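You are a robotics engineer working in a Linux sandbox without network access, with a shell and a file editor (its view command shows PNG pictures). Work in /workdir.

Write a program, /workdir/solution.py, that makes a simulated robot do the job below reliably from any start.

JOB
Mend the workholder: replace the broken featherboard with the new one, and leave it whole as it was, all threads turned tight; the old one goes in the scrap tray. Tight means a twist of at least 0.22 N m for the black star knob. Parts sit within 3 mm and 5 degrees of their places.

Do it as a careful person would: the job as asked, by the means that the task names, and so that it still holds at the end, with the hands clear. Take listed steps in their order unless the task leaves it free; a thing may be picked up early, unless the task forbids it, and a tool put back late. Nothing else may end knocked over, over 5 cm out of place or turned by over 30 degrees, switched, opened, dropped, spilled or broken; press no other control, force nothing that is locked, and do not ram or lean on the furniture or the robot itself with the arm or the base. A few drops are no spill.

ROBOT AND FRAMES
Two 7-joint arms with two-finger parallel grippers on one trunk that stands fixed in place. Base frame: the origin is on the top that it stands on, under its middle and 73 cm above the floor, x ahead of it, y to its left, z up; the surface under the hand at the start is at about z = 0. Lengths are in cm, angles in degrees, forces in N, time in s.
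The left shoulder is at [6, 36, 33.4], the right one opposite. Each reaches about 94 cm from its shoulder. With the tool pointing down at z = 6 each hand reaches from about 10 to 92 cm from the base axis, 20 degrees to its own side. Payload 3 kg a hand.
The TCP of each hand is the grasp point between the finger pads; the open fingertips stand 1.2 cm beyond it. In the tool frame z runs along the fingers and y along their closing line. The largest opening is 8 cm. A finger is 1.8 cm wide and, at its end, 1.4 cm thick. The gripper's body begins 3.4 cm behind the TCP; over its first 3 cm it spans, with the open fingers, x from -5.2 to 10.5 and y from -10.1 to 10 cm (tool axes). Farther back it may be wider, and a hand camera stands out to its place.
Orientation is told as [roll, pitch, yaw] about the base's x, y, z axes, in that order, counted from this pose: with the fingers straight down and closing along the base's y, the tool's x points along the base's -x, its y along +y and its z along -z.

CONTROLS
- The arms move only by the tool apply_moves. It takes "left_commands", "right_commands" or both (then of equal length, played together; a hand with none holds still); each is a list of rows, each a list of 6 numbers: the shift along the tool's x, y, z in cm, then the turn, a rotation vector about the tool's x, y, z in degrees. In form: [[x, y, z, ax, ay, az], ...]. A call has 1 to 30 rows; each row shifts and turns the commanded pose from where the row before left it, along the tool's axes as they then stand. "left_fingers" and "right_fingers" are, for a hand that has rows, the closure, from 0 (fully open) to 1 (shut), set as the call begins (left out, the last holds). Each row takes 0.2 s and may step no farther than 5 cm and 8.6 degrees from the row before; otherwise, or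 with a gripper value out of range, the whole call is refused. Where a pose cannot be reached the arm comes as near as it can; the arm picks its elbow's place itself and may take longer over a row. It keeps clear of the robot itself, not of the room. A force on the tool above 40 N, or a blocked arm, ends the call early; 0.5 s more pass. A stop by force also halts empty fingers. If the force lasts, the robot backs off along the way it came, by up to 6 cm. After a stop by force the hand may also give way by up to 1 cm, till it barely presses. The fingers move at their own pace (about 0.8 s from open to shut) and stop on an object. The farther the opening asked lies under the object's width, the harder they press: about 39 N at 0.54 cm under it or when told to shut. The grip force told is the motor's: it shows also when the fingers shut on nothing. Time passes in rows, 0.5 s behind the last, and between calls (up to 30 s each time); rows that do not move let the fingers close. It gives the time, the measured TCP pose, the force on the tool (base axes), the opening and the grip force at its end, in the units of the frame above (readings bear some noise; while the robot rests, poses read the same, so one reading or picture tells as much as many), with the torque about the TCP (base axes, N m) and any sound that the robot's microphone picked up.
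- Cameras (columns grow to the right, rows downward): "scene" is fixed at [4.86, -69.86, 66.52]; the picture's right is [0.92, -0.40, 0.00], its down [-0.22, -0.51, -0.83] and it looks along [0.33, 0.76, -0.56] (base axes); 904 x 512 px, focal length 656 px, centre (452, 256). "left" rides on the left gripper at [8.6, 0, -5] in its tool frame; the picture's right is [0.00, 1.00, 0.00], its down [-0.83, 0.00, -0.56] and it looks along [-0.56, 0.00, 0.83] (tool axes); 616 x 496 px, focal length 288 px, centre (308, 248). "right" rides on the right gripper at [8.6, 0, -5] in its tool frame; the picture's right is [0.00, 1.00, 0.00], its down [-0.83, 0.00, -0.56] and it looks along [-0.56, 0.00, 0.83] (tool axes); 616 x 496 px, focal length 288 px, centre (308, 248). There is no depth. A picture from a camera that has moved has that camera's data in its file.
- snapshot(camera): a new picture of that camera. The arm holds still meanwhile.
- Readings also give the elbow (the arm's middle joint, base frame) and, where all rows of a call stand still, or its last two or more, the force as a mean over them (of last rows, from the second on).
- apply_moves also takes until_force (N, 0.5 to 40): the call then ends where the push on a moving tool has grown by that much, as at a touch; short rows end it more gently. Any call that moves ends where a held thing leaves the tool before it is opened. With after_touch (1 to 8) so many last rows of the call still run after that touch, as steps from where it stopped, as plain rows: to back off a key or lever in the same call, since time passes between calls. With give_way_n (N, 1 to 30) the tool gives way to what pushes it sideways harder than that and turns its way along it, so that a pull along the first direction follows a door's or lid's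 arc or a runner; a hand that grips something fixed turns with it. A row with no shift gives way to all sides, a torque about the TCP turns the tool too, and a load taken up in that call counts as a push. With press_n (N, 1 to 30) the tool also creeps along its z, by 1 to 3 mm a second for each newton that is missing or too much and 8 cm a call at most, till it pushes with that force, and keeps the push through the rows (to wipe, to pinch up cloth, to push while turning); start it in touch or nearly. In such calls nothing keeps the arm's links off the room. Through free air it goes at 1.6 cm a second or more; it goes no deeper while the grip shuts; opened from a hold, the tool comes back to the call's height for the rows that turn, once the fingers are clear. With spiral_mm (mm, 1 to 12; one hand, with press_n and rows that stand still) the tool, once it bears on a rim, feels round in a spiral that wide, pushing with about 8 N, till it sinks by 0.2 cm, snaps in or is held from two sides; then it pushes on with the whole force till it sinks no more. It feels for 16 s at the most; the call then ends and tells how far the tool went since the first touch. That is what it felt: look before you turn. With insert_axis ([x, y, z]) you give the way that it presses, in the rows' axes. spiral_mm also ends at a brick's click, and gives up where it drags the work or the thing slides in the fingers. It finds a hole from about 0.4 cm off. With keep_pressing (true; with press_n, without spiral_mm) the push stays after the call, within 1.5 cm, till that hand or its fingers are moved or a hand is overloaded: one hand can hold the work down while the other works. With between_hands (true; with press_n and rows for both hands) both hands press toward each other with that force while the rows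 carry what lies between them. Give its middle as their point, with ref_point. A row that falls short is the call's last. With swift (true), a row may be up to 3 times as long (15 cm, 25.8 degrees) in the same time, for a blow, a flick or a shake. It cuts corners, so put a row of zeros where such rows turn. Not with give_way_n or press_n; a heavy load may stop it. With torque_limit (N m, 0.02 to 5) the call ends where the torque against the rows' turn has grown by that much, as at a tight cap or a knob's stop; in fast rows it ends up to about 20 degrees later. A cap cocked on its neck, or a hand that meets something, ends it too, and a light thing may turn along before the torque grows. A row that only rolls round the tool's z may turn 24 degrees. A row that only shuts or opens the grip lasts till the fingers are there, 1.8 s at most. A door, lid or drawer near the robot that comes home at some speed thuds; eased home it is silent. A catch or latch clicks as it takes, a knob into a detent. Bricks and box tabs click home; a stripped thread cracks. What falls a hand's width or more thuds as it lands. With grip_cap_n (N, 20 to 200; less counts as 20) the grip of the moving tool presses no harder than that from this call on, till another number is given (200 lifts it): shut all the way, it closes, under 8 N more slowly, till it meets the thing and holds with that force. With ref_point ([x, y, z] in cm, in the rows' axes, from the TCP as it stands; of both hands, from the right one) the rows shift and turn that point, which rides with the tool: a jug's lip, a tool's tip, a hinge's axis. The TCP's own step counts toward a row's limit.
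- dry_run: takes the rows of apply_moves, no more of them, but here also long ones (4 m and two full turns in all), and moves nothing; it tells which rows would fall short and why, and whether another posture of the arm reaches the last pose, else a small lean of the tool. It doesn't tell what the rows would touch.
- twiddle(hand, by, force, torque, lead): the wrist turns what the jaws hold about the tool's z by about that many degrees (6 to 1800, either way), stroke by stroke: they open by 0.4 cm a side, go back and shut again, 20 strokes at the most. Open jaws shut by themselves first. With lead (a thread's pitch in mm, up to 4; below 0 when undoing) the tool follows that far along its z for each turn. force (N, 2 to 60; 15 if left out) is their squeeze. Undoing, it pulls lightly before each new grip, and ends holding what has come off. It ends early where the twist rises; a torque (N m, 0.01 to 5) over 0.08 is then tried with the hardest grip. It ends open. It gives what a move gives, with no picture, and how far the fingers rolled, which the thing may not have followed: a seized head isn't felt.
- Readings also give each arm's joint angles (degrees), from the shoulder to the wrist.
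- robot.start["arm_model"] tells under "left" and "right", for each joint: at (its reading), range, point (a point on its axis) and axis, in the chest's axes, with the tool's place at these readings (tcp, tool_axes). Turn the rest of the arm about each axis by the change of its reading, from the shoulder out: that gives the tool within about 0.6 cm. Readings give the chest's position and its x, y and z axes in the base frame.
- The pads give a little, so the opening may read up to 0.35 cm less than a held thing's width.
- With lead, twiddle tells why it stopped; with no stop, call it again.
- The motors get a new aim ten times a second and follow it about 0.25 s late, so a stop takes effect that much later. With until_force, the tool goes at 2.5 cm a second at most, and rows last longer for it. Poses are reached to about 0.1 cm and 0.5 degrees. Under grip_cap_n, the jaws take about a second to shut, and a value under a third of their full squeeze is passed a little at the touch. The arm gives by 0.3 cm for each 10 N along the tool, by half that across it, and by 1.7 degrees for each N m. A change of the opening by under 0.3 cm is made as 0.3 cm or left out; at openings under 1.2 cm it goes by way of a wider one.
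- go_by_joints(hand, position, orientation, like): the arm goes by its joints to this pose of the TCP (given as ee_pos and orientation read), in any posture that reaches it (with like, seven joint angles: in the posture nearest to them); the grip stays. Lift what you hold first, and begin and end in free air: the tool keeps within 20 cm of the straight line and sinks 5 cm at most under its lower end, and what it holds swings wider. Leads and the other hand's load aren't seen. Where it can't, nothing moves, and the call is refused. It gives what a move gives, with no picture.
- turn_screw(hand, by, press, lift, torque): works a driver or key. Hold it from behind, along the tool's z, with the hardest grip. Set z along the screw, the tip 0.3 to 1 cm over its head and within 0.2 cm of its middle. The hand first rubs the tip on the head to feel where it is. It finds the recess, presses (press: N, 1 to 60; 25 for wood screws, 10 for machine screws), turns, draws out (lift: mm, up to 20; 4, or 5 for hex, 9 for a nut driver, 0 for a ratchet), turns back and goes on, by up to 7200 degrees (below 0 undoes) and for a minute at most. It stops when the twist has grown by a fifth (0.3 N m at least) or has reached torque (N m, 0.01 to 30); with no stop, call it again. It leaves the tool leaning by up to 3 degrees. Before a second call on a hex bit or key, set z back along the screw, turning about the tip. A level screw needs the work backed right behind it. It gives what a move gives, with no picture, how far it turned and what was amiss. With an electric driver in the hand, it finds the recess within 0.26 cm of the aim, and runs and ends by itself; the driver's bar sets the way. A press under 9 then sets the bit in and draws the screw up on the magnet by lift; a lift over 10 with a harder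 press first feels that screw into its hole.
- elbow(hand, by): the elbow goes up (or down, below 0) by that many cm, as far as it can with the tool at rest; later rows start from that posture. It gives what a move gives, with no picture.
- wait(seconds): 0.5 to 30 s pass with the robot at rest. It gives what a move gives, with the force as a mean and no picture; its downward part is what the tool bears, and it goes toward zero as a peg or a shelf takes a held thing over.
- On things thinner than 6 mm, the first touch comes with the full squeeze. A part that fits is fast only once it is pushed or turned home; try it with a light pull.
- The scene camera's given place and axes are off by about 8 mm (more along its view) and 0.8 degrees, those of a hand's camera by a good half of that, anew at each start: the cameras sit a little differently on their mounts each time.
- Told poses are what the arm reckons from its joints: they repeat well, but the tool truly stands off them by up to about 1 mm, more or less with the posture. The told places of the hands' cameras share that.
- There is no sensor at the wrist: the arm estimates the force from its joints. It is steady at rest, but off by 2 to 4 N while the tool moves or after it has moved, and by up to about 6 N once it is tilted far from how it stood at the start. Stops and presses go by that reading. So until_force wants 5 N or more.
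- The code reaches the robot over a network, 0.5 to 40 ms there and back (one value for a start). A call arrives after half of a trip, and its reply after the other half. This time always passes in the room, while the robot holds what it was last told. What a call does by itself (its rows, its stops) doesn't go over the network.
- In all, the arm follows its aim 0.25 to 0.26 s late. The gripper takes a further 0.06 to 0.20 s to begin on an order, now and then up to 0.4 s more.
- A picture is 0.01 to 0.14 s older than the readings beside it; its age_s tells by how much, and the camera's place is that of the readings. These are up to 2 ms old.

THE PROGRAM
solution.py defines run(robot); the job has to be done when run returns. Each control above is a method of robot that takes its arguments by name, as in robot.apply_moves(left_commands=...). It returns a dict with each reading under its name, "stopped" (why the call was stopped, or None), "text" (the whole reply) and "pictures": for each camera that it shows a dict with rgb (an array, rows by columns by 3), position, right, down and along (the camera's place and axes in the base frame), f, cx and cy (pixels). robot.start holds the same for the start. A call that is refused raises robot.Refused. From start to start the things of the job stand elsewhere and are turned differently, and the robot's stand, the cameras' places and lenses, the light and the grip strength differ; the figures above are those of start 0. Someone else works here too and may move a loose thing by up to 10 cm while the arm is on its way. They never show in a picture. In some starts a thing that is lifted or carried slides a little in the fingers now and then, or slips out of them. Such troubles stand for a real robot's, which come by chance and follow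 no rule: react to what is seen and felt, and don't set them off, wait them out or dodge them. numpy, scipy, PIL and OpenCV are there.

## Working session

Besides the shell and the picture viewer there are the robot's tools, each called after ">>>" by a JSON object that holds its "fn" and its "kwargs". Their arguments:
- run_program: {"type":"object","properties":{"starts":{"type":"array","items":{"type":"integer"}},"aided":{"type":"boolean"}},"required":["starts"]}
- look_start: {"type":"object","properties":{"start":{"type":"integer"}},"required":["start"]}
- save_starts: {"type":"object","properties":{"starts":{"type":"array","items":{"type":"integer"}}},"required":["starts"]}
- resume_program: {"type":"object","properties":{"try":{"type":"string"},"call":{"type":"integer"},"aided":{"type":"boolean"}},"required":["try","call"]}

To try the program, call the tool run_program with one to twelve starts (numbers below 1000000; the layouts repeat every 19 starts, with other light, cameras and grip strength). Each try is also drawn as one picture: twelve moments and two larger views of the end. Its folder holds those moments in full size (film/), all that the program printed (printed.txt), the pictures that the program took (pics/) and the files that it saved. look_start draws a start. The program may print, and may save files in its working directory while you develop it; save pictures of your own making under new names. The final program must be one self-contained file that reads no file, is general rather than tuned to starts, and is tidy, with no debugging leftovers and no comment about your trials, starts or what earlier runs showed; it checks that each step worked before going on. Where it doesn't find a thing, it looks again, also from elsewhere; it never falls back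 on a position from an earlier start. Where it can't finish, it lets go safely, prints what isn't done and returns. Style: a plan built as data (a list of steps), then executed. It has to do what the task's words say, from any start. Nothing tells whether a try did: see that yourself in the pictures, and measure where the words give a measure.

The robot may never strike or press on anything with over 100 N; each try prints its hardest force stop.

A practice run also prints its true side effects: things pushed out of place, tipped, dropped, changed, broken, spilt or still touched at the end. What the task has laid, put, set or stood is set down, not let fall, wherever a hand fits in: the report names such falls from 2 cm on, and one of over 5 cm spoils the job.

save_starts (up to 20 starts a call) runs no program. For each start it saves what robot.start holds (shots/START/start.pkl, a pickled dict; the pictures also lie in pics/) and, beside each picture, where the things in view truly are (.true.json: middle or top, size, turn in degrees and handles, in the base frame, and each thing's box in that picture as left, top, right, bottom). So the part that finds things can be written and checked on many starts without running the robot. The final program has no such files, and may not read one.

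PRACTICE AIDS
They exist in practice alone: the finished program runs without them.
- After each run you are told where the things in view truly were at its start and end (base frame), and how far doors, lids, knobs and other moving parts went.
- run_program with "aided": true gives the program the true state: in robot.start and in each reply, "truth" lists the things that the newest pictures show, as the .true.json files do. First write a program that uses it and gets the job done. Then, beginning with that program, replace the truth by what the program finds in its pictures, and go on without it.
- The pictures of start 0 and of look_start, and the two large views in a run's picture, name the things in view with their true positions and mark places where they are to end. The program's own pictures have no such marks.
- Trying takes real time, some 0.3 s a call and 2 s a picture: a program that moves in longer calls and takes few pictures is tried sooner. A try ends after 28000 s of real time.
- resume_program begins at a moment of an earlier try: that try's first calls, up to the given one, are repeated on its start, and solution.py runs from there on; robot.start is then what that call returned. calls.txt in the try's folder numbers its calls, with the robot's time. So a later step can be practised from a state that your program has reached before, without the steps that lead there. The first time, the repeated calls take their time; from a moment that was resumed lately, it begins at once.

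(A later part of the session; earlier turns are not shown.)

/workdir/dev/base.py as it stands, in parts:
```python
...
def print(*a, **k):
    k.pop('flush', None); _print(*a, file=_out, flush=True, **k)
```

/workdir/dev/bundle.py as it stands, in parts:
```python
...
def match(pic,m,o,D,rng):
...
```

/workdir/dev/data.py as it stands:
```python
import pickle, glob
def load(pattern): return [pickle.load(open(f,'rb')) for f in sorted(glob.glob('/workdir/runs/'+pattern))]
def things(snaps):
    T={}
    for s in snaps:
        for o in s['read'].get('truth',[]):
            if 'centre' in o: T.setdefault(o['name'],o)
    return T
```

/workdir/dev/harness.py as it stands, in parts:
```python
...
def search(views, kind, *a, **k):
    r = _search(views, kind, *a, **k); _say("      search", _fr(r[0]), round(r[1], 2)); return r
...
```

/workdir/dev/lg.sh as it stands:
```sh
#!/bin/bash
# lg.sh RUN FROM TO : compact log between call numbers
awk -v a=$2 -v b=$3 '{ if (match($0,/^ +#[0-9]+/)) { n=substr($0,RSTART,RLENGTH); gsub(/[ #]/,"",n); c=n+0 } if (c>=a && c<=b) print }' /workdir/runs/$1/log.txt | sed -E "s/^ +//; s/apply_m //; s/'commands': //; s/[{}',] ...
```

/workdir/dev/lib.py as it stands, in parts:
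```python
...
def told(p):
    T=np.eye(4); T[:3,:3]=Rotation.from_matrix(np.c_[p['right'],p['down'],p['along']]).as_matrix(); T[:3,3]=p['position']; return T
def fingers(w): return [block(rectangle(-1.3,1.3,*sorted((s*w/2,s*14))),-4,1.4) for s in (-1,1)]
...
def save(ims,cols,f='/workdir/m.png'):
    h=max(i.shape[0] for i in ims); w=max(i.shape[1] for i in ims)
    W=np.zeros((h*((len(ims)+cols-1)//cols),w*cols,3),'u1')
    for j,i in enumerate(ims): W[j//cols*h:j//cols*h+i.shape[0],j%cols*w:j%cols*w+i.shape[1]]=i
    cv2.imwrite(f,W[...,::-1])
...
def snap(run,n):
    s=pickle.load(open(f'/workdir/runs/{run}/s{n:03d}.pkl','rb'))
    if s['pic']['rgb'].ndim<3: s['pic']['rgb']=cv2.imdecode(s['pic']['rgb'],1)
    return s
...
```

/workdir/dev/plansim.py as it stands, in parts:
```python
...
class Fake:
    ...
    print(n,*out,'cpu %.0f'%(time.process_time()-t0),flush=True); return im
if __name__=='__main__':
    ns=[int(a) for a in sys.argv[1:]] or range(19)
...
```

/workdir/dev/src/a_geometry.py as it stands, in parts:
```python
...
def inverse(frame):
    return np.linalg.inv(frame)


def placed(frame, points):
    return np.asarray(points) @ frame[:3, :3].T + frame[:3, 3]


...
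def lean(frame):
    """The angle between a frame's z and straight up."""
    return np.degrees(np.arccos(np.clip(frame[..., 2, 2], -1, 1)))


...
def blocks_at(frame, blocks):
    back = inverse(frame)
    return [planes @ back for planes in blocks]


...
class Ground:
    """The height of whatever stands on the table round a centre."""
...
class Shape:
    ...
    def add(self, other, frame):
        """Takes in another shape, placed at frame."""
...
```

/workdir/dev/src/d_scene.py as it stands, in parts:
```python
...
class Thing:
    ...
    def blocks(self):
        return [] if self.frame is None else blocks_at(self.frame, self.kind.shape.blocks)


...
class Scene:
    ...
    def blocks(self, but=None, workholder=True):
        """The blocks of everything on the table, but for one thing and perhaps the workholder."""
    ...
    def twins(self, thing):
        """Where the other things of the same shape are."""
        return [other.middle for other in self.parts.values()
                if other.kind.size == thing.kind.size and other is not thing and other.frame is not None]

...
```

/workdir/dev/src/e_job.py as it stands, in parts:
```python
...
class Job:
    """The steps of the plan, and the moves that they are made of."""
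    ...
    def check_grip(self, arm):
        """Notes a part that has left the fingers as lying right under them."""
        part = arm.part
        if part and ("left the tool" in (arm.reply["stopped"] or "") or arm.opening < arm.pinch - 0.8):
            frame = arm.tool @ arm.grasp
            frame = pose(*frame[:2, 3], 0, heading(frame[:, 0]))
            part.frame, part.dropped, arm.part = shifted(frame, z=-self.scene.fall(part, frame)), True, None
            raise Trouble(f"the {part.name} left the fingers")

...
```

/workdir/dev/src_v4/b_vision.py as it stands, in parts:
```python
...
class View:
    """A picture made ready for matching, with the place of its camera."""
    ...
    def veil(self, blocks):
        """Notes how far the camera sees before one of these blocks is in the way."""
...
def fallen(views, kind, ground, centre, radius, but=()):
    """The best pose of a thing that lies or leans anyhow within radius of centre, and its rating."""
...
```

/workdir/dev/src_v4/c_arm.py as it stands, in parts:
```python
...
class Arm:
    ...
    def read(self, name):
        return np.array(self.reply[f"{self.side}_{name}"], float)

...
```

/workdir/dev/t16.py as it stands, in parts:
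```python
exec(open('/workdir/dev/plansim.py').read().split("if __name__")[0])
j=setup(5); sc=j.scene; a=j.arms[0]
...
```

>>> {"fn": "run_program", "kwargs": {"starts": [0,3,5,9,10,14], "aided": true}}

```text
start 0: the program ran to its end; ended at 391 s after 135 calls; force stops 0; side effects: none; picture: runs/018_start0/film.png
truly, at the start (base frame, cm): new featherboard middle [20.1, -15.5, 0.7], turned 40.0 degrees; walnut spacer middle [40.5, 5.5, 4.2], turned -90.0 degrees; orange featherboard middle [40.5, 2.1, 5.9], turned -90.0 degrees; thick brass washer middle [40.5, 9.5, 7.0], turned -90.0 degrees; thick brass washer middle [40.5, 1.5, 7.0], turned -90.0 degrees; black star knob middle [40.5, 9.5, 8.7], turned -90.0 degrees; black star knob middle [40.5, 1.5, 8.7], turned -90.0 degrees; broken featherboard middle [40.5, 2.1, 2.5], turned -90.0 degrees; feather scrap top [48.2, 34.5, 0.4], turned -74.0 degrees; scrap tray middle [48.2, 34.5, 1.5], turned -74.0 degrees; featherboard leaflet middle [66.5, 2.3, 13.3], turned -92.0 degrees
truly, at the end (base frame, cm): new featherboard middle [20.1, -15.5, 0.7], turned 40.0 degrees; walnut spacer middle [40.5, 5.5, 4.2], turned -90.0 degrees; orange featherboard middle [40.5, 2.1, 5.9], turned -90.0 degrees; thick brass washer middle [40.5, 9.5, 7.0], turned -90.0 degrees; thick brass washer middle [40.5, 1.5, 7.0], turned -90.0 degrees; black star knob middle [36.6, 18.1, 1.9], turned -93.0 degrees; black star knob middle [40.5, 1.5, 8.7], turned -90.0 degrees; broken featherboard middle [40.5, 2.1, 2.5], turned -90.0 degrees; feather scrap top [48.2, 34.6, 0.4], turned -74.0 degrees
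Stopped: the left hand did not arrive. Not done: put_aside rear knob; put_aside front knob; put_aside rear washer; put_aside front washer; put_aside orange featherboard; put_aside spacer; scrap broken featherboard; fit new featherboard; fit spacer; fit orange featherboard; fit front washer; fit rear washer; screw_on front knob; screw_on rear knob; withdraw

start 3: the program ran to its end; ended at 1256 s after 433 calls; force stops 2, the hardest at 40 N; side effects: feather broken was dropped, not set down; picture: runs/018_start3/film.png
truly, at the start (base frame, cm): new featherboard middle [41.0, -37.4, 0.7], turned -111.0 degrees; walnut spacer middle [40.5, -4.5, 4.2], turned -90.0 degrees; orange featherboard middle [40.5, -7.9, 5.9], turned -90.0 degrees; thick brass washer middle [40.5, -0.5, 7.0], turned -90.0 degrees; thick brass washer middle [40.5, -8.5, 7.0], turned -90.0 degrees; black star knob middle [40.5, -0.5, 8.7], turned -90.0 degrees; black star knob middle [40.5, -8.5, 8.7], turned -90.0 degrees; broken featherboard middle [40.5, -7.9, 2.5], turned -90.0 degrees; feather scrap top [34.1, 23.5, 0.4], turned -70.0 degrees; featherboard leaflet middle [64.6, 4.1, 13.3], turned -93.0 degrees
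truly, at the end (base frame, cm): new featherboard middle [31.5, -7.1, 0.7], turned -92.0 degrees; walnut spacer middle [15.7, -8.3, 1.0], turned -92.0 degrees; orange featherboard middle [23.8, -8.8, 0.7], turned -90.0 degrees; thick brass washer middle [34.6, 10.8, 0.4], turned -85.0 degrees; thick brass washer middle [28.3, 8.0, 0.4], turned 85.0 degrees; black star knob middle [56.3, -45.9, 1.4], turned 60.0 degrees; black star knob middle [60.4, -31.4, 1.4], turned -150.0 degrees; broken featherboard middle [33.5, 21.6, 1.1], turned -156.0 degrees; feather scrap top [34.1, 23.5, 0.4], turned -70.0 degrees
Stopped: no way to take the new featherboard to the studs. Not done: fit new featherboard; fit spacer; fit orange featherboard; fit front washer; fit rear washer; screw_on front knob; screw_on rear knob; withdraw

start 5: the program ran to its end; ended at 1069 s after 445 calls; force stops 0; side effects: none; picture: runs/018_start5/film.png
truly, at the start (base frame, cm): new featherboard middle [41.5, -14.9, 0.7], turned -60.0 degrees; walnut spacer middle [40.5, 20.5, 4.2], turned -90.0 degrees; orange featherboard middle [40.5, 17.1, 5.9], turned -90.0 degrees; thick brass washer middle [40.5, 24.5, 7.0], turned -90.0 degrees; thick brass washer middle [40.5, 16.5, 7.0], turned -90.0 degrees; black star knob middle [40.5, 24.5, 8.7], turned -90.0 degrees; black star knob middle [40.5, 16.5, 8.7], turned -90.0 degrees; broken featherboard middle [40.5, 17.1, 2.5], turned -90.0 degrees; feather scrap top [35.3, 40.2, 0.4], turned -68.0 degrees; scrap tray middle [35.3, 40.2, 1.5], turned -68.0 degrees; featherboard leaflet middle [64.0, 26.2, 13.3], turned -90.0 degrees
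truly, at the end (base frame, cm): new featherboard middle [40.5, 17.0, 2.5], turned -90.0 degrees; walnut spacer middle [40.5, 20.4, 4.2], turned -91.0 degrees; orange featherboard middle [40.5, 17.1, 5.9], turned -90.0 degrees; thick brass washer middle [39.6, -19.6, 0.4], turned 97.0 degrees; thick brass washer middle [24.9, 29.5, 0.4], turned 28.0 degrees; black star knob middle [32.6, -0.4, 1.4], turned -29.0 degrees; black star knob middle [48.6, -2.5, 1.4], turned 150.0 degrees; broken featherboard middle [35.7, 40.1, 1.1], turned -158.0 degrees; feather scrap top [35.3, 40.2, 0.4], turned -68.0 degrees
Stopped: the fingers did not get the front washer. Not done: fit front washer; fit rear washer; screw_on front knob; screw_on rear knob; withdraw

start 9: the program ran to its end; ended at 928 s after 352 calls; force stops 5, the hardest at 40 N; side effects: feather broken was dropped, not set down; picture: runs/018_start9/film.png
truly, at the start (base frame, cm): new featherboard middle [19.6, -15.2, 0.7], turned 140.0 degrees; walnut spacer middle [32.5, 10.6, 4.2], turned -135.0 degrees; orange featherboard middle [30.1, 8.2, 5.9], turned -135.0 degrees; thick brass washer middle [35.4, 13.4, 7.0], turned -135.0 degrees; thick brass washer middle [29.7, 7.8, 7.0], turned -135.0 degrees; black star knob middle [35.4, 13.4, 8.7], turned -135.0 degrees; black star knob middle [29.7, 7.8, 8.7], turned -135.0 degrees; broken featherboard middle [30.1, 8.2, 2.5], turned -135.0 degrees; feather scrap top [52.6, 34.3, 0.4], turned -138.0 degrees; featherboard leaflet middle [51.9, -6.4, 13.3], turned -133.0 degrees; scrap tray middle [52.6, 34.3, 1.5], turned -138.0 degrees
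truly, at the end (base frame, cm): new featherboard middle [30.1, 8.3, 2.5], turned -135.0 degrees; walnut spacer middle [24.5, 16.4, 1.0], turned -128.0 degrees; orange featherboard middle [43.4, 26.3, 0.7], turned 135.0 degrees; thick brass washer middle [30.4, 35.2, 0.4], turned -126.0 degrees; thick brass washer middle [20.4, 18.3, 0.4], turned -135.0 degrees; black star knob middle [27.7, 25.3, 1.4], turned -75.0 degrees; black star knob middle [12.0, 12.6, 1.4], turned 43.0 degrees; broken featherboard middle [53.4, 35.6, 1.1], turned -52.0 degrees; feather scrap top [52.8, 34.6, 0.4], turned -139.0 degrees
Stopped: no way to take the spacer to the studs. Not done: fit spacer; fit orange featherboard; fit front washer; fit rear washer; screw_on front knob; screw_on rear knob; withdraw

start 10: the program ran to its end; ended at 908 s after 363 calls; force stops 0; side effects: feather broken was dropped, not set down; picture: runs/018_start10/film.png
truly, at the start (base frame, cm): new featherboard middle [43.5, -35.0, 0.7], turned -158.0 degrees; walnut spacer middle [40.5, -4.5, 4.2], turned -90.0 degrees; orange featherboard middle [40.5, -7.9, 5.9], turned -90.0 degrees; thick brass washer middle [40.5, -0.5, 7.0], turned -90.0 degrees; thick brass washer middle [40.5, -8.5, 7.0], turned -90.0 degrees; black star knob middle [40.5, -0.5, 8.7], turned -90.0 degrees; black star knob middle [40.5, -8.5, 8.7], turned -90.0 degrees; broken featherboard middle [40.5, -7.9, 2.5], turned -90.0 degrees; feather scrap top [40.4, 17.8, 0.4], turned -108.0 degrees; featherboard leaflet middle [68.1, -3.4, 13.3], turned -90.0 degrees; scrap tray middle [40.4, 17.8, 1.5], turned -108.0 degrees
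truly, at the end (base frame, cm): new featherboard middle [40.5, -7.9, 2.5], turned -90.0 degrees; walnut spacer middle [55.7, -2.3, 1.0], turned -87.0 degrees; orange featherboard middle [24.5, -8.8, 0.7], turned -90.0 degrees; thick brass washer middle [28.4, 8.6, 0.4], turned -89.0 degrees; thick brass washer middle [16.3, 4.5, 0.4], turned -98.0 degrees; black star knob middle [34.9, -27.4, 1.4], turned -29.0 degrees; black star knob middle [15.1, 14.6, 1.4], turned 92.0 degrees; broken featherboard middle [39.6, 17.0, 1.1], turned -18.0 degrees; feather scrap top [40.4, 17.8, 0.4], turned -108.0 degrees
Stopped: no way to take the spacer to the studs. Not done: fit spacer; fit orange featherboard; fit front washer; fit rear washer; screw_on front knob; screw_on rear knob; withdraw

start 14: the program ran to its end; ended at 1368 s after 560 calls; force stops 0; side effects: none; picture: runs/018_start14/film.png
truly, at the start (base frame, cm): new featherboard middle [24.4, -13.5, 0.7], turned -65.0 degrees; walnut spacer middle [40.5, 5.5, 4.2], turned -90.0 degrees; orange featherboard middle [40.5, 2.1, 5.9], turned -90.0 degrees; thick brass washer middle [40.5, 9.5, 7.0], turned -90.0 degrees; thick brass washer middle [40.5, 1.5, 7.0], turned -90.0 degrees; black star knob middle [40.5, 9.5, 8.7], turned -90.0 degrees; black star knob middle [40.5, 1.5, 8.7], turned -90.0 degrees; broken featherboard middle [40.5, 2.1, 2.5], turned -90.0 degrees; featherboard leaflet middle [66.6, 7.5, 13.3], turned -88.0 degrees; scrap tray middle [40.0, 35.0, 1.5], turned -91.0 degrees
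truly, at the end (base frame, cm): new featherboard middle [40.5, 2.0, 2.5], turned -90.0 degrees; walnut spacer middle [40.6, 5.5, 4.2], turned -90.0 degrees; orange featherboard middle [40.6, 2.1, 5.9], turned -90.0 degrees; thick brass washer middle [40.5, 9.5, 7.0], turned -98.0 degrees; thick brass washer middle [40.6, 1.5, 7.0], turned -90.0 degrees; black star knob middle [40.5, 9.5, 8.7], turned 117.0 degrees; black star knob middle [40.5, 1.5, 8.7], turned 118.0 degrees; broken featherboard middle [40.1, 34.8, 1.1], turned 179.0 degrees; feather scrap top [40.0, 35.0, 0.4], turned -91.0 degrees
The workholder is mended.
```

```bash
cd /workdir; cat > dev/tr.sh <<'EOF'
#!/bin/bash
# tr.sh RUN [FROM TO]: story of troubles
awk -v a=${2:-0} -v b=${3:-9999} '/^ +#[0-9]+/ {c=substr($1,2)+0} c>=a && c<=b && /!!|\?\?|look_round|Traceback|Error/ {print c, $0}' /workdir/runs/$1/log.txt | grep -v 'left the fingers' | sed -E "s/featherboard/fb/g; s/ cpu .*//; s/ +/ /g; s/!! //; s/TROUBLE in //; s/[(),']//g; s/\.0([] ])/\1/g; s/> look_round/LR/" | cut -c1-${W:-120} | head -${N:-40}
EOF
chmod +x dev/tr.sh; for s in 0 3 5; do echo "--- $s"; N=26 dev/tr.sh 018_start$s; done
```

```text
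--- 0
72 INJECT drop rear knob table 39
81 LR rear knob False False [45.41 24.51 0] 24 0.0
89 ?? crossing options 18 cost 5.20 legs 1
89 REFUSED go_by_joints it found no way there; nothing moved
90 look_round rear knob : the left hand did not arrive
90 ?? crossing options 18 cost 0.62 legs 1
96 LR rear knob False False [-0.57 2.85 0.93] -25.8 60.0
100 LR rear knob False False [110.84 -1.56 1.83] -157.7 90.0
100 hunt rear knob : the rear knob is not found
100 LR rear knob False False [110.84 -1.56 1.83] -157.7 90.0
106 ?? crossing options 18 cost 6.48 legs 1
106 REFUSED go_by_joints it found no way there; nothing moved
107 look_round rear knob : the left hand did not arrive
111 ?? crossing options 18 cost 5.58 legs 1
111 REFUSED go_by_joints it found no way there; nothing moved
112 look_round rear knob : the left hand did not arrive
112 ?? crossing options 18 cost 1.14 legs 1
116 ?? crossing options 18 cost 6.10 legs 1
116 REFUSED go_by_joints it found no way there; nothing moved
117 look_round rear knob : the left hand did not arrive
121 ?? crossing options 18 cost 2.42 legs 1
121 REFUSED go_by_joints it found no way there; nothing moved
122 look_round rear knob : the left hand did not arrive
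122 ?? crossing options 18 cost 0.25 legs 1
126 ?? crossing options 18 cost 3.21 legs 1
126 REFUSED go_by_joints it found no way there; nothing moved
--- 3
8 ?? crossing options 7 cost 0.15 legs 2
70 INJECT drop rear knob table 15
79 LR rear knob True False [29.7 13.03 2.75] 56.3 179.3
105 ?? crossing options 18 cost 1.02 legs 1
107 ?? crossing options 18 cost 0.61 legs 1
111 LR rear knob True False [14.09 14.52 0.85] -90.3 56.8
117 ?? crossing options 18 cost 1.48 legs 1
134 LR rear knob True False [56.09 -45.78 -0] -60 0.0
191 INJECT drop front knob table 18
194 ?? crossing options 18 cost 3.33 legs 1
200 LR front knob True False [23.05 3.51 2.75] 47.2 179.3
201 ?? crossing options 18 cost 1.69 legs 1
206 ?? crossing options 18 cost 0.12 legs 1
215 ?? crossing options 18 cost 1.00 legs 1
217 ?? crossing options 18 cost 0.70 legs 1
221 LR front knob True False [14.2 14.14 0.83] -121.4 49.7
227 ?? crossing options 18 cost 1.23 legs 2
245 LR front knob True False [60.2 -31.3 -0] 90.1 0.0
271 INJECT drop front washer table 13
274 ?? crossing options 18 cost 2.84 legs 1
280 LR front washer True False [28.16 8.07 0] -34.5 0.0
280 ?? crossing options 18 cost 0.68 legs 2
295 INJECT drop orange fb table 4
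304 LR orange fb True False [23.78 -5.42 -0] -89.7 0.0
313 INJECT drop spacer table 9
322 LR spacer True False [15.69 -8.33 -0] -91.7 0.0
--- 5
144 INJECT drop rear washer table 43
147 ?? crossing options 18 cost 4.88 legs 1
152 ?? crossing options 18 cost 7.41 legs 2
157 LR rear washer True False [40.49 -18.95 1.24] -87.6 44.4
158 ?? crossing options 18 cost 3.28 legs 1
162 take rear washer table : the fingers did not get the rear washer
164 ?? crossing options 18 cost 2.48 legs 1
168 ?? crossing options 18 cost 4.82 legs 1
170 LR rear washer True False [39.7 -19.64 -0] -60.4 0.0
170 ?? crossing options 18 cost 5.43 legs 1
262 INJECT drop spacer studs 8
271 LR spacer True False [30.4 21.51 -0] -113.2 0.0
311 INJECT drop orange fb studs 3
320 LR orange fb True False [23.65 20.84 -0] -86.5 0.0
352 INJECT drop front washer studs 37
361 LR front washer True False [41.51 10.58 7.85] 98.5 71.8
366 take front washer studs : the fingers did not get the front washer
374 LR front washer True False [41.21 12.05 7.93] 93.5 82.1
379 take front washer studs : the fingers did not get the front washer
387 LR front washer True False [42.5 12.11 8.24] -103.1 111.4
392 take front washer studs : the fingers did not get the front washer
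400 LR front washer True False [41.71 11.4 7.68] 77.9 76.3
405 take front washer studs : the fingers did not get the front washer
413 LR front washer True False [40.98 12.1 7.96] 85.5 80.8
418 take front washer studs : the fingers did not get the front washer
426 LR front washer True False [42.38 11.06 8.11] -102.8 105.2
```

```bash
cd /workdir; N=20 dev/tr.sh 018_start3 323 | grep -v crossing; for s in 9 10 14; do echo "--- $s"; N=80 dev/tr.sh 018_start$s | grep -v crossing | head -24; done; echo; W=230 Q=1 dev/lg.sh 018_start0 76 90 | grep -v search
```

```text
334 INJECT drop broken fb tray 11
343 LR broken fb True False [36.58 22.89 0.4] -156.2 0.0
348 take broken fb tray : the right hand was stopped
357 LR broken fb True False [36.58 22.89 0.4] -156.2 0.0
362 take broken fb tray : the right hand was stopped
371 LR broken fb True False [36.6 22.88 0.4] -156.3 0.0
386 INJECT drop new fb studs 18
396 LR new fb True False [31.58 -3.75 1.5] -91.8 179.7
396 take new fb studs : no way to take the new fb to the studs
402 LR new fb True False [31.59 -3.79 1.45] -91.8 179.9
402 take new fb studs : no way to take the new fb to the studs
408 LR new fb True False [31.6 -3.78 1.44] -91.8 180.0
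408 take new fb studs : no way to take the new fb to the studs
414 LR new fb True False [31.57 -3.77 1.46] -91.8 180.0
414 take new fb studs : no way to take the new fb to the studs
420 LR new fb True False [31.58 -3.77 1.41] -91.8 179.8
--- 9
167 REFUSED go_by_joints it found no way there; nothing moved
169 INJECT drop rear washer table 9
178 LR rear washer True False [30.39 35 -0] 93.6 0.0
239 INJECT drop broken fb tray 3
248 LR broken fb True False [51.11 38.13 0.4] -51.4 0.0
252 take broken fb tray : the left hand was stopped
260 LR broken fb True False [51.12 38.16 0.4] -51.4 0.0
266 take broken fb tray : something is in the way of the broken fb
274 LR broken fb True False [51.33 38.42 0.4] -52.3 0.0
304 INJECT drop spacer studs 16
314 LR spacer True False [24.41 16.18 0] -127.9 0.0
314 take spacer studs : no way to take the spacer to the studs
320 LR spacer True False [24.43 16.16 0] -127.8 0.0
320 take spacer studs : no way to take the spacer to the studs
326 LR spacer True False [24.44 16.18 -0] -127.9 0.0
326 take spacer studs : no way to take the spacer to the studs
332 LR spacer True False [24.43 16.17 0] -127.8 0.0
332 take spacer studs : no way to take the spacer to the studs
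338 LR spacer True False [24.44 16.16 0] -127.9 0.0
338 take spacer studs : no way to take the spacer to the studs
344 LR spacer True False [24.43 16.17 0] -127.9 0.0
344 take spacer studs : no way to take the spacer to the studs
350 LR spacer True False [24.44 16.16 0] -127.9 0.0
350 take spacer studs : no way to take the spacer to the studs
--- 10
134 INJECT drop front knob table 35
143 LR front knob True False [26.65 9.31 0.86] 10.9 56.1
175 LR front knob True False [14.94 14.52 -0] -147.9 0.0
240 INJECT drop spacer table 2
249 LR spacer True False [17.28 -11.62 0] -94.2 0.0
251 sight left broken fb : the left hand did not arrive
252 look_round broken fb : the left hand did not arrive
253 look_round broken fb : the left hand did not arrive
260 LR broken fb True True [40.67 -4.5 1.8] -89.8 0.0
274 INJECT drop broken fb tray 6
284 LR broken fb True False [36.54 18.06 0.4] -17.8 0.0
316 INJECT drop spacer studs 15
326 LR spacer True False [55.88 -2.18 -0] -86.4 0.0
326 take spacer studs : no way to take the spacer to the studs
332 LR spacer True False [55.88 -2.19 0] -86.4 0.0
332 take spacer studs : no way to take the spacer to the studs
338 LR spacer True False [55.87 -2.2 -0] -86.3 0.0
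338 take spacer studs : no way to take the spacer to the studs
344 LR spacer True False [55.88 -2.22 -0] -86.4 0.0
344 take spacer studs : no way to take the spacer to the studs
350 LR spacer True False [55.87 -2.21 -0] -86.4 0.0
350 take spacer studs : no way to take the spacer to the studs
356 LR spacer True False [55.9 -2.19 0] -86.3 0.0
356 take spacer studs : no way to take the spacer to the studs
--- 14
229 INJECT drop new fb studs 4
240 LR new fb True False [32.19 3.06 2.45] -84.5 161.3
260 REFUSED go_by_joints it found no way there; nothing moved
268 set_down left table : the left hand was stopped
275 LR new fb True False [17.63 -14.88 0] -42.2 0.0
303 INJECT drop spacer studs 15
312 LR spacer True False [27.41 8.28 -0] -22 0.0
392 INJECT drop front knob studs 2
401 LR front knob False False [39.79 3.07 8.35] -151 0.0
404 LR front knob False False [106.44 2.54 1.83] -159.7 90.0
404 hunt front knob : the front knob is not found
404 LR front knob False False [106.44 2.54 1.83] -159.7 90.0
406 LR front knob False False [108.99 3.52 1.83] -157.5 90.0
406 hunt front knob : the front knob is not found
406 LR front knob False False [108.99 3.52 1.83] -157.5 90.0
414 LR front knob True False [35.14 19.06 0.91] -149.4 59.8
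435 LR front knob True False [24.72 -19.59 0] 28.6 0.0

#76 go_by_j l position: [50.15 26.12 24] like: [13 -9 0 143 -0 45 -149] t176.5 [50.18 26.14 24.02] [0 0.1 -161.4] F [1.7 0 0.4] w 0 q [12 -9 0 144 0 45 -149] 
#77 snap s009
T black star knob 36.6 18.1 1.9 -93 90
T scrap tray 48.2 34.6 1.5 -74 0
#78 go_by_j l position: [43.01 28.89 24] like: [11 -22 0 157 -0 45 -50] t181.5 [42.97 28.94 24] [0 -0.1 -61.3] F [0.9 -0.6 1.1] w 0 q [10 -22 0 157 0 45 -51] 
#79 snap s010
#80 go_by_j l position: [41.51 21.38 24] like: [22 -21 -0 155 0 45 61] t187.1 [41.54 21.39 23.99] [0.1 0 38.9] F [-0.2 0.7 1.2] w 0 q [22 -21 0 155 0 45 61] 
#81 snap s011
> look_round rear knob  (False False ([45.41 24.51 0] 24 0.0))
#82 go_by_j l position: [41.65 29.48 56] like: [10 -17 -0 101 0 118 -0] t198.7 [41.63 29.49 56] [0 21.9 -10.2] F [0.5 1.2 -0.2] w 0 q [10 -17 0 101 0 118 0] 
#83 snap s012
#84 snap s013
> survey   [(workholder ([40.35 5.51 0] -89.9 0.0)) (leaflet ([66 2.38 -0] -92.7 0.0)) (scrap tray ([47.71 34.94 -0] 15.6 0.0)) (new fb ([17.22 -17.16 0] 40.3 0.0))]
#85 go_by_j l position: [10.9 -12.8 38] like: [84 -12 0 125 0 67 -162] t219.2 [10.9 -12.82 37.95] [0 -0.2 113.3] F [1.2 -0.3 2.4] w 0 q [80 -12 4 124 1 67 -163] 
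#86 l 5 t220.7 [10.93 -12.83 24.04] [0 -0.2 113.4] F [0.2 0.3 1.5] w 0 q [79 -2 5 136 0 46 -163] 
#87 snap s014
#88 go_by_j l position: [20.09 -5.46 24] like: [71 -11 0 146 -0 45 -75] t226.2 [20.09 -5.45 24.02] [0.1 -0.1 -146.6] F [0.4 -0.2 1] Mz 0 w 0 q [70 -11 2 146 0 45 -76] 
#89 snap s015
?? crossing options 18 cost 5.20 legs 1
!! REFUSED go_by_joints it found no way there; nothing moved
#90 l 18 t234.8 [5 -11.53 24.16] [0.1 0.1 -99.4] F [-0.4 -1.1 0.7] w 0 q [158 -13 -66 139 -16 48 4] 
X ["left hand out of reach approached as far as the arm can: row 9 (row 9: the arm would meet the robots body; short by 1 cm and 3 degrees)"]
!! TROUBLE in look_round rear knob  : the left hand did not arrive
?? crossing options 18 cost 0.62 legs 1
```

```bash
cd /workdir; W=175 dev/lg.sh 018_start10 284 298 | grep -vE 'search|^T .*(knob|washer|spacer|orange|new)'; echo; W=210 dev/lg.sh 018_start3 344 348 | grep -v '^T'; echo;  grep -B1 'look_round front washer' runs/018_start5/log.txt | grep -v look_round | head -3;  awk '/^ +#[0-9]+/ {c=substr($1,2)+0} c>=361 && c<=374 && /search/' runs/018_start5/log.txt | head -5; awk '/^ +#[0-9]+/ {c=substr($1,2)+0} c==81 && /search/' runs/018_start0/log.txt
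```

```text
#284 snap s044
> look_round broken fb  (True False ([36.54 18.06 0.4] -17.8 0.0))
> hunt broken fb ([36.54 18.06 0.4] -17.8 0.0)
#285 go_by_j l position: [40.67 17.67 18] like: [28 -11 -0 157 0 34 -45] t667.2 [40.66 17.73 18.01] [-0.2 -0.1 -72.9] F [0.8 -0.8 0.9] Mz 0.34 w 0 
X [hardest press of base trunk or arm so far: 42 N]
#286 snap s045
> sight left scrap tray  (True ([40.67 17.95 -0] 162.7 0.0))
#287 snap s046
> sight left broken fb  (True ([36.6 18.04 0.4] -17.7 0.0))
== attempt fit new fb call 287
> route new fb studs ((right 0.7 ([0 -0 1.75] 180 0.0)) None)
#288 go_by_j l position: [37.69 18.43 56] like: [29 -17 -0 101 0 118 0] t679 [37.68 18.42 56.02] [0.1 21.9 -28.9] F [2.3 0 -1.2] w 0 
X [hardest press of base trunk or arm so far: 42 N]
#289 go_by_j r position: [46.39 -34.17 13.5] like: [3 -1 -0 156 0 26 -20] t682 [46.37 -34.17 13.52] [0.2 0.1 22.2] F [-0.8 -0.3 0.8] w 0 
X [hardest press of base trunk or arm so far: 42 N]
#290 snap s047
> sight right new fb  (True ([46.62 -33.78 0] -157.8 0.0))
#291 r 1 fingers: 0.11 t687.6 [46.38 -34.17 13.54] [0.2 0.1 22.2] F [-0.7 -0.3 0.8] w 7.1 
X [hardest press of base trunk or arm so far: 42 N]
#292 r 7 t689.5 [46.62 -33.8 3.42] [-0.1 -0.1 22.2] F [0.3 -0.5 0.3] w 7.1 
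X [hardest press of base trunk or arm so far: 42 N]
#293 r 5 uf: 9 t691 [46.6 -33.79 1.75] [-0.2 -0.1 22.2] F [0.2 0.9 0.6] w 7.1 
X [hardest press of base trunk or arm so far: 42 N]
#294 r 1 fingers: 1 t692.4 [46.58 -33.8 1.75] [-0.2 0 22.2] F [-1 1.2 2.9] w 5.34 
X [hardest press of base trunk or arm so far: 42 N]
#295 r 10 t694.9 [46.53 -33.8 13.55] [-0.1 0 22.2] F [-1.4 0.6 0.3] w 5.34 
X [hardest press of base trunk or arm so far: 42 N]
#296 go_by_j r position: [40.42 -4.55 13.5] like: [43 7 -0 144 -0 29 -47] t696.9 [40.37 -4.54 13.5] [-0.3 0.1 89.9] F [-0.8 -0.4 -0.1] w 5.34 
X [hardest press of base trunk or arm so far: 42 N]
#297 snap s048
> remeasure right  ([40.41 -4.5 -0] -90.1 0.0)
> look_in_hand right ([-0 -0.07 1.79] [0.1 0.4 -179.9] 0.3)
#298 r 1 t700.5 [40.32 -4.51 13.47] [-0.4 0.1 89.9] F [-0.7 -0.3 0] w 5.34 
X [hardest press of base trunk or arm so far: 42 N]

#344 go_by_j l position: [40.13 23.8 56] like: [20 -17 -0 101 -0 118 -0] t858.5 [40.08 23.77 56] [-0.1 21.7 -19.9] F [0.1 -0.3 -2.1] w 0 
?? crossing options 18 cost 7.62 legs 1
#345 go_by_j r position: [36.58 22.89 13.5] like: [63 34 -0 101 -0 46 -141] t864.1 [36.59 22.92 13.49] [-0.1 -0.3 -156.1] F [1.3 -0.2 0.1] w 0 
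#346 snap s062
search ([36.46 23.01 0.4] -156.2 0.0) 0.96
search ([36.41 22.98 0] -156 0.0) 0.88
> sight right broken fb  (True ([36.46 23.01 0.4] -156.2 0.0))
#347 r 1 fingers: 0.11 t869.7 [36.55 22.89 13.49] [-0.1 -0.3 -156.1] F [1.4 -0.3 0.2] w 7.13 
#348 r 7 t871.8 [36.55 22.97 4.19] [0.2 0.3 -156.2] F [0.2 1.2 1.1] w 7.13 STOP r7 the force on the tool passed its limit at 40 N (the readings are from after the stop); the commanded pose is now the measured o
X [stops so far: 1 the hardest at 40 N]
!! TROUBLE in take broken fb tray : the right hand was stopped

      search ([40.49, 16.44, 7.18], -90.1, 0.0) 0.2
--
      search ([40.59, 16.45, 7.36], -90.1, 0.0) 0.25
      search ([41.51, 10.58, 7.85], 98.5, 71.8) 0.78
      search ([40.49, 16.44, 7.18], -90.1, 0.0) 0.2
      search ([41.21, 12.05, 7.93], 93.5, 82.1) 0.7
      search ([40.59, 16.45, 7.36], -90.1, 0.0) 0.25
      search ([36.12, 17.31, 0.39], 172.7, 28.6) 0.47
      search ([40.38, 9.64, 7.27], -78.7, 0.0) 0.27
```

```bash
cd /workdir; cat dev/lib.py | head -40; grep -nE '#(357|359|361|397|399|401) snap' runs/018_start5/log.txt runs/018_start14/log.txt
```

```text
import glob
exec(''.join(open(f).read() for f in sorted(glob.glob('/workdir/dev/src/[ab]_*.py'))))
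import sys; sys.path.insert(0,'/workdir/dev')
from data import *
np.set_printoptions(precision=2,suppress=True,linewidth=220)
NOM=np.eye(4); NOM[:3,:3]=np.c_[[0,1,0],[-.8284,0,-.5602],[-.5602,0,.8284]]; NOM[:3,3]=[8.6,0,-5]
def told(p):
    T=np.eye(4); T[:3,:3]=Rotation.from_matrix(np.c_[p['right'],p['down'],p['along']]).as_matrix(); T[:3,3]=p['position']; return T
def fingers(w): return [block(rectangle(-1.3,1.3,*sorted((s*w/2,s*14))),-4,1.4) for s in (-1,1)]
def mkview(s,mount=np.eye(4),extra=()):
    p=s['pic']; v=View(p,told(p)@mount); v.tool=told(p)@inverse(NOM); v.rgb=p['rgb']
    v.fing=blocks_at(v.tool,fingers(s['read'][s['hand']+'_grip_width'])) if s['hand']!='scene' else []
    return v.veil(v.fing+list(extra))
def draw(v,items,sc=1,gamma=1):
    im=cv2.resize((255*(v.rgb/255.)**gamma).astype('u1'),None,fx=sc,fy=sc,interpolation=cv2.INTER_CUBIC)
    for shape,fr in items:
        pl,_,fa=v.project(fr[None],shape.edges); c,r,se=v.pixels(*pl[:,0])
        for a,b in np.c_[c,r][se&fa[0]]: cv2.circle(im,(int((a+.5)*sc),int((b+.5)*sc)),1 if sc>1 else 0,(0,255,255),-1)
    return im
def save(ims,cols,f='/workdir/m.png'):
    h=max(i.shape[0] for i in ims); w=max(i.shape[1] for i in ims)
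    W=np.zeros((h*((len(ims)+cols-1)//cols),w*cols,3),'u1')
    for j,i in enumerate(ims): W[j//cols*h:j//cols*h+i.shape[0],j%cols*w:j%cols*w+i.shape[1]]=i
    cv2.imwrite(f,W[...,::-1])
def tpose(o):
    n=o['name']; T=pose(*o['centre'][:2],o['foot_top_z'][0],o['yaw'])
    if n.endswith('featherboard'): T=T@pose(-3.4)
    if 'tray' in n: T=T@pose(yaw=90)
    return T
def err(T,F,period=360): 
    d=step_between(T,F); return np.r_[d[:3],wrapped(heading(F[:,0])-heading(T[:,0]),period or 1e-9)]
import pickle
def snap(run,n):
    s=pickle.load(open(f'/workdir/runs/{run}/s{n:03d}.pkl','rb'))
    if s['pic']['rgb'].ndim<3: s['pic']['rgb']=cv2.imdecode(s['pic']['rgb'],1)
    return s
def sview(s,inhand=False):
    p=s['pic']; v=View(p,told(p)@s['mount']); v.tool=told(p)@inverse(s['lens']); v.rgb=p['rgb']
    v.own=blocks_at(v.tool,fingers(s['read'][s['hand']+'_grip_width'])); v.veil(v.own)
    if inhand: v.camera=inverse(v.tool)@v.camera
runs/018_start5/log.txt:561:    #357 snap s059
runs/018_start5/log.txt:564:    #359 snap s060
runs/018_start5/log.txt:566:    #361 snap s061
runs/018_start14/log.txt:617:    #397 snap s056
runs/018_start14/log.txt:620:    #399 snap s057
runs/018_start14/log.txt:622:    #401 snap s058
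```

```bash
cd /workdir; W=250 Q=1 dev/lg.sh 018_start10 248 254 | grep -vE 'search|^T |^X .hardest'; python3 - <<'EOF'
exec(open('/workdir/dev/lib.py').read())
ims=[]
for run,ns in (('018_start0',(9,10,11)),('018_start5',(59,60,61)),('018_start14',(56,57,58))):
    for n in ns: ims.append(cv2.resize(snap(run,n)['pic']['rgb'],None,fx=.7,fy=.7,interpolation=cv2.INTER_AREA))
save(ims,3)
EOF
```

```text
#248 go_by_j l position: [16.9 -9.48 24] like: [77 -6 -0 141 0 46 54] t535.6 [16.87 -9.44 24.01] [0.1 -0.1 -22.3] F [1.8 -0.7 1.7] w 0 q [74 -6 3 141 0 46 54] 
#249 snap s034
> look_round spacer  (True False ([17.28 -11.62 0] -94.2 0.0))
> hunt spacer ([17.28 -11.62 0] -94.2 0.0)
== attempt scrap broken fb call 249
> route broken fb tray ((left 0 ([-0 0 1.75] 0 0.0)) None)
?? crossing options 18 cost 0.68 legs 2
#250 l 5 t547.4 [16.85 -9.44 38.03] [0.1 -0.1 -22.4] F [1.6 -1 0.2] w 0 q [72 -16 4 129 1 67 53] 
#251 go_by_j l position: [26.32 -1.17 63.59] like: [60 -37 1 119 0 68 5] t549.4 [26.2 -1.66 62.96] [-3.2 -29 -54.6] F [2.8 -1.1 1] w 0 q [59 -36 2 119 2 68 5] STOP stopped (left hand): the arm was blocked (forearm on something outside); the commanded
X [the left forearm leant on something up to 20 N stops so far: 1]
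!! TROUBLE in sight left broken fb  : the left hand did not arrive
?? crossing options 18 cost 1.43 legs 2
#252 go_by_j l position: [28.18 7.24 76.28] like: [50 -44 1 111 1 69 -75] t551.3 [26.35 -1.48 63.31] [-1.6 -29.4 -57.1] F [2.2 -1.6 1.1] w 0 q [58 -36 2 119 2 68 3] STOP stopped (left hand): the arm was blocked (forearm on something outside); the com
X [the left forearm leant on something up to 43 N hardest press of base trunk or arm so far: 42 N stops so far: 2]
!! TROUBLE in look_round broken fb  : the left hand did not arrive
?? crossing options 18 cost 0.51 legs 2
#253 go_by_j l position: [31.76 -1.29 60.25] like: [54 -34 1 122 1 62 -72] t553.1 [26.55 -1.55 63.16] [-0.4 -29.5 -59.6] F [2.2 -1 0.8] w 0 q [59 -36 2 119 1 68 0] STOP stopped (left hand): the arm was blocked; the commanded pose is now the measured 
X [the left forearm leant on something up to 31 N hardest press of base trunk or arm so far: 42 N stops so far: 3]
!! TROUBLE in look_round broken fb  : the left hand did not arrive
#254 go_by_j l position: [37.69 18.43 56] like: [29 -17 -0 101 0 118 0] t555.1 [37.68 18.47 56.01] [0 21.9 -28.7] F [2.5 -0.5 -0.9] w 0 q [29 -17 0 101 0 118 0] 
X [the left forearm leant on something up to 6 N hardest press of base trunk or arm so far: 42 N]
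```

View /workdir/m.png

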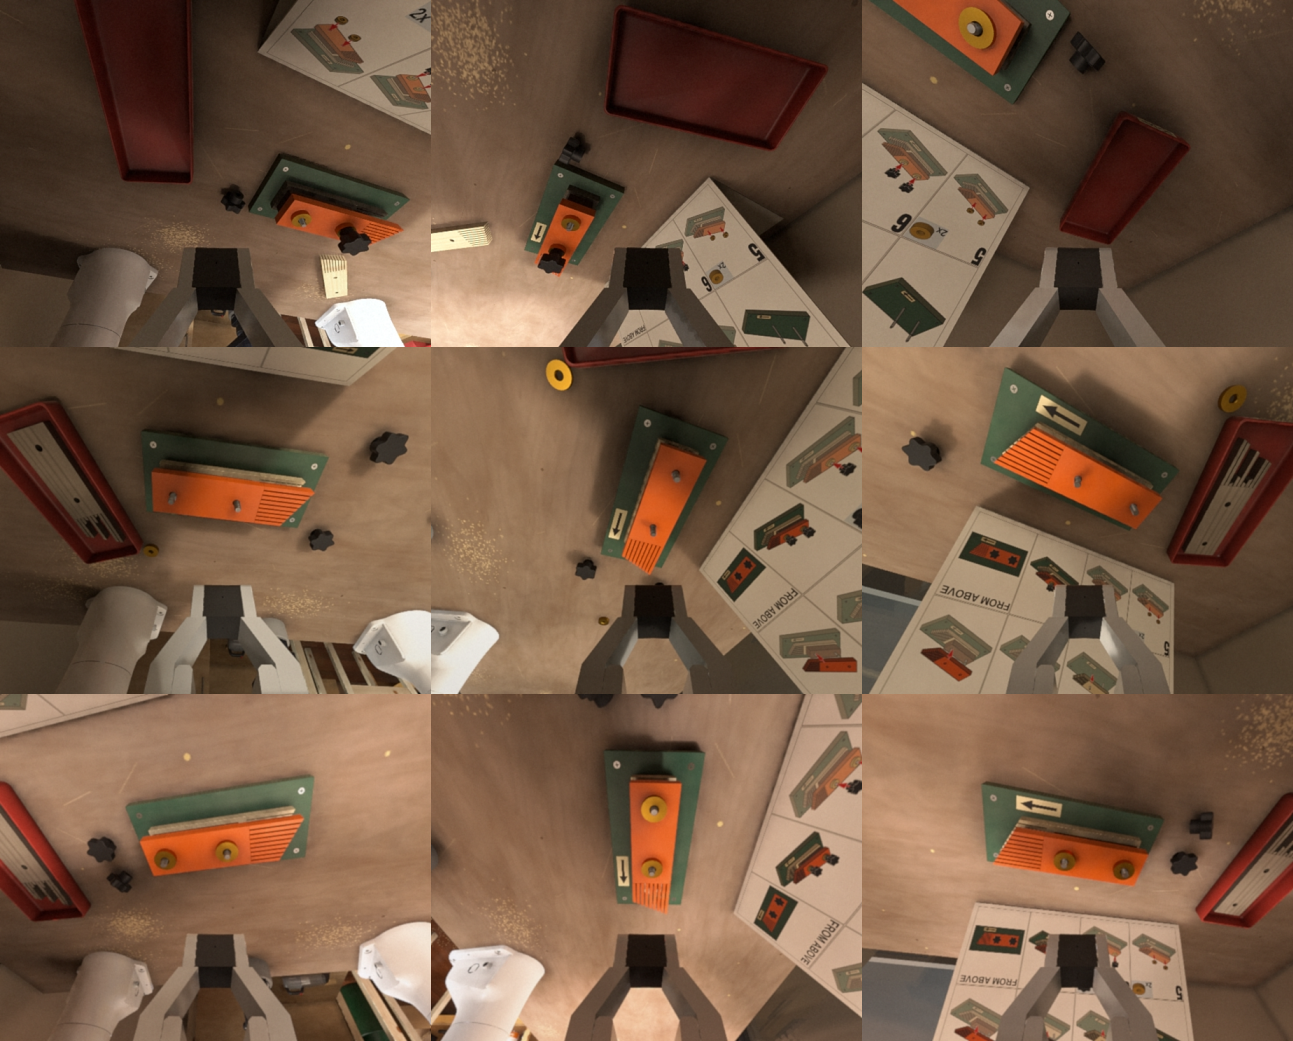

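```bash
cd /workdir; cat > dev/hunts.py <<'EOF'
# offline set of look_round cases
import re,sys,time
exec(open('/workdir/dev/plansim.py').read().split("if __name__")[0])
_src=open('/workdir/dev/lib.py').read(); exec(_src[_src.index('NOM=np.eye'):])
TN={'knob':'black star knob','washer':'thick brass washer','spacer':'walnut spacer'}
def cases(pattern):
    for d in sorted(glob.glob(f'/workdir/runs/{pattern}')):
        last=[]; seen=set()
        for l in open(d+'/log.txt'):
            m=re.search(r'snap s(\d+)',l)
            if m: last.append(int(m[1]))
            m=re.match(r'  > look_round ([a-z ]+?)  \(',l)
            if m and len(last)>=3:
                run=d.split('/')[-1]; ns=last[-3:]; name=m[1]; last=[]
                S=[snap(run,n) for n in ns]; fr=S[-1]['frames']
                tw=[f[0][:2,3] for k,f in fr.items() if k!=name and k.split()[-1]==name.split()[-1] and 'feather' not in name and f[0] is not None]
                T=[o for s in S for o in s['read']['truth'] if o['name']==TN.get(name.split()[-1],name) and all(np.linalg.norm(np.array(o['centre'][:2])-t)>1.5 for t in tw)]
                if not T: continue
                key=(name,*np.round(T[0]['centre'][:2]),*np.round(fr[name][0][:2,3]/4))
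                if key in seen: continue
                seen.add(key); yield run,ns,name,T[0],S
def scene_of(run,S):
    j=Job(Fake(int(run.split('start')[1])%19)); sc=j.scene
    for t in [sc.plate,sc.tray,sc.leaflet,*sc.parts.values()]: t.frame,t.on_studs=S[-1]['frames'][t.name]
    return sc
def views_of(sc,part,S):
    out=[]
    for s in S:
        p=s['pic']; v=View(p,told(p)@s['mount']); v.rgb=p['rgb']; tool=told(p)@inverse(s['lens'])
        v.own=blocks_at(tool,fingers(s['read'][s['hand']+'_grip_width'])); out.append(v.veil(v.own+sc.blocks(part)))
    return out
if __name__=='__main__':
    radius=float(sys.argv[1]); part_no,parts=int(sys.argv[2]),int(sys.argv[3]); want=sys.argv[4] if len(sys.argv)>4 else ''
    for i,(run,ns,name,T,S) in enumerate(c for c in cases('0[12][2-9]_start*') if re.search(want,c[2])):
        if i%parts!=part_no: continue
        sc=scene_of(run,S); p=sc.parts[name]; V=views_of(sc,p,S); t=time.process_time()
        ground=Ground(sc.blocks(p),p.middle,radius+p.kind.size)
        f,s=fallen(V,p.kind,ground,p.middle,radius,sc.twins(p))
        e=np.linalg.norm(placed(f,p.kind.middle)-T['centre']); tl=T['tilt']
        bad=e>0.6 or (abs(lean(f)-tl)>15 and not(180 not in p.kind.rolls and abs(lean(f)+tl-180)<15))
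        print('BAD' if bad else 'ok ',run[1:3]+'/'+run[9:],ns[0],name.split()[-1][:6],'d%.0f'%np.linalg.norm((p.middle-T['centre'])[:2]),'t%d/%.0f'%(tl,lean(f)),'e%.1f s%.2f c%.0f'%(e,s,time.process_time()-t),flush=True)
EOF
export OMP_NUM_THREADS=1 OPENBLAS_NUM_THREADS=1; (timeout 560 python3 dev/hunts.py 26 0 2 'knob|washer' > /tmp/a.txt 2>&1 &  timeout 560 python3 dev/hunts.py 26 1 2 'knob|washer' > /tmp/b.txt 2>&1; wait); cat /tmp/a.txt /tmp/b.txt | sort -k4,4 -k1,1 | paste - -; cat dev/colstat.py | head -30
```

```text
                                                    ~~~~~^^^^^^^^^^^^^^^^^^^^^	                                                    ~~~~~^^^^^^^^^^^^^^^^^^^^^
                               ~~~~~~~~~^^^^^^^^^^^^^^^^^^^^^^^^^^^^^^^^^^^^^^^^^^^^^^^^^^^^^^^^^^^^^^^	                               ~~~~~~~~~^^^^^^^^^^^^^^^^^^^^^^^^^^^^^^^^^^^^^^^^^^^^^^^^^^^^^^^^^^^^^^^
             ~~~~^^^^^^^^^^^^^^	             ~~~~^^^^^^^^^^^^^^
  File "/workdir/dev/hunts.py", line 34, in <genexpr>	  File "/workdir/dev/hunts.py", line 34, in <genexpr>
  File "/workdir/dev/hunts.py", line 34, in <module>	  File "/workdir/dev/hunts.py", line 34, in <module>
  File "/workdir/dev/hunts.py", line 9, in cases	  File "/workdir/dev/hunts.py", line 9, in cases
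FileNotFoundError: [Errno 2] No such file or directory: '/workdir/runs/013_start12/log.txt'	FileNotFoundError: [Errno 2] No such file or directory: '/workdir/runs/013_start12/log.txt'
Traceback (most recent call last):	Traceback (most recent call last):
ok  12/11 51 knob d0 t0/0 e0.0 s0.80 c7	ok  12/12 53 knob d0 t0/1 e0.1 s0.77 c5
ok  12/16 46 knob d0 t0/0 e0.1 s0.82 c5	ok  12/16 53 knob d0 t0/0 e0.1 s0.81 c5
ok  12/2 8 knob d0 t0/1 e0.2 s0.81 c6	ok  12/3 54 knob d0 t0/1 e0.1 s0.79 c5
ok  12/3 61 knob d0 t0/1 e0.1 s0.79 c5	ok  12/6 40 knob d0 t0/0 e0.1 s0.79 c5
ok  12/9 47 knob d0 t0/0 e0.1 s0.77 c5	ok  12/9 55 knob d0 t0/0 e0.1 s0.80 c5
    for l in open(d+'/log.txt'):	    for l in open(d+'/log.txt'):
BAD 12/1 12 washer d0 t0/65 e11.9 s0.54 c5	ok  12/16 35 washer d0 t0/0 e0.2 s0.98 c5
ok  12/3 43 washer d6 t0/0 e0.1 s0.97 c4	
import pickle, glob, sys, numpy as np, cv2
sys.path.insert(0,'dev'); sys.path.insert(0,'dev/src')
from a_geometry import *
from data import *
np.set_printoptions(precision=2,suppress=True,linewidth=220)
def col(pic,W):
    d=W-pic['position']; z=d@pic['along']; x=pic['f']*(d@pic['right'])/z+pic['cx']; y=pic['f']*(d@pic['down'])/z+pic['cy']
    ok=(z>1)&(x>0)&(x<615)&(y>0)&(y<340)
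    if ok.sum()<3: return None
    im=cv2.GaussianBlur(pic['rgb'].astype('f4'),(0,0),1.2)
    return np.median(im[y[ok].astype(int),x[ok].astype(int)],0)
def ch(c): 
    l=np.log(c+4.); return np.array([l[0]-l[1],l[2]-l[1],l.mean()])
for st in (0,1,2,3,4,5,6,7,8,9,11,13):
    T=things(load(f'007_start{st}/*.pkl')); fr=lambda n:pose(*T[n]['centre'][:2],0,T[n]['yaw'])
    W=fr('walnut spacer')
    pts={'plate':placed(W,[(x,y,1.8) for x in (-4,0,3,13) for y in (-5,5)]),'orange':placed(W,[(x,y,6.6) for x in (-1,0,1) for y in (-1,0,1)]),'knob':placed(W,[(x+a,0,10.1) for x in (-4,4) for a in (-.4,0,.4)]),
     'new':placed(fr('new featherboard'),[(x,y,1.4) for x in (-6,-4,-2,2) for y in (-1,1)]),'tray':placed(fr('scrap tray'),[(x,y,.4) for x in (-6,0,6) for y in (-2,0,2)]),
     'leaf':placed(fr('featherboard leaflet'),[(x,y,z) for x in np.arange(-18,19,3.) for y,z in ((-8,3),(-6,7))])}
    for f in sorted(glob.glob(f'runs/007_start{st}/s00[0136]*.pkl')):
        p=pickle.load(open(f,'rb'))['pic']
        t=np.median(np.log(p['rgb'][:340].reshape(-1,3)+4.)@np.array([[1,-1,0],[0,-1,1],[1/3,1/3,1/3]]).T,0)
        print(st,f[-15:-4].split('/')[-1][:4],'tab',t,' '.join(f'{k}{ch(c)-t}' for k,P in pts.items() if (c:=col(p,P)) is not None))
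```

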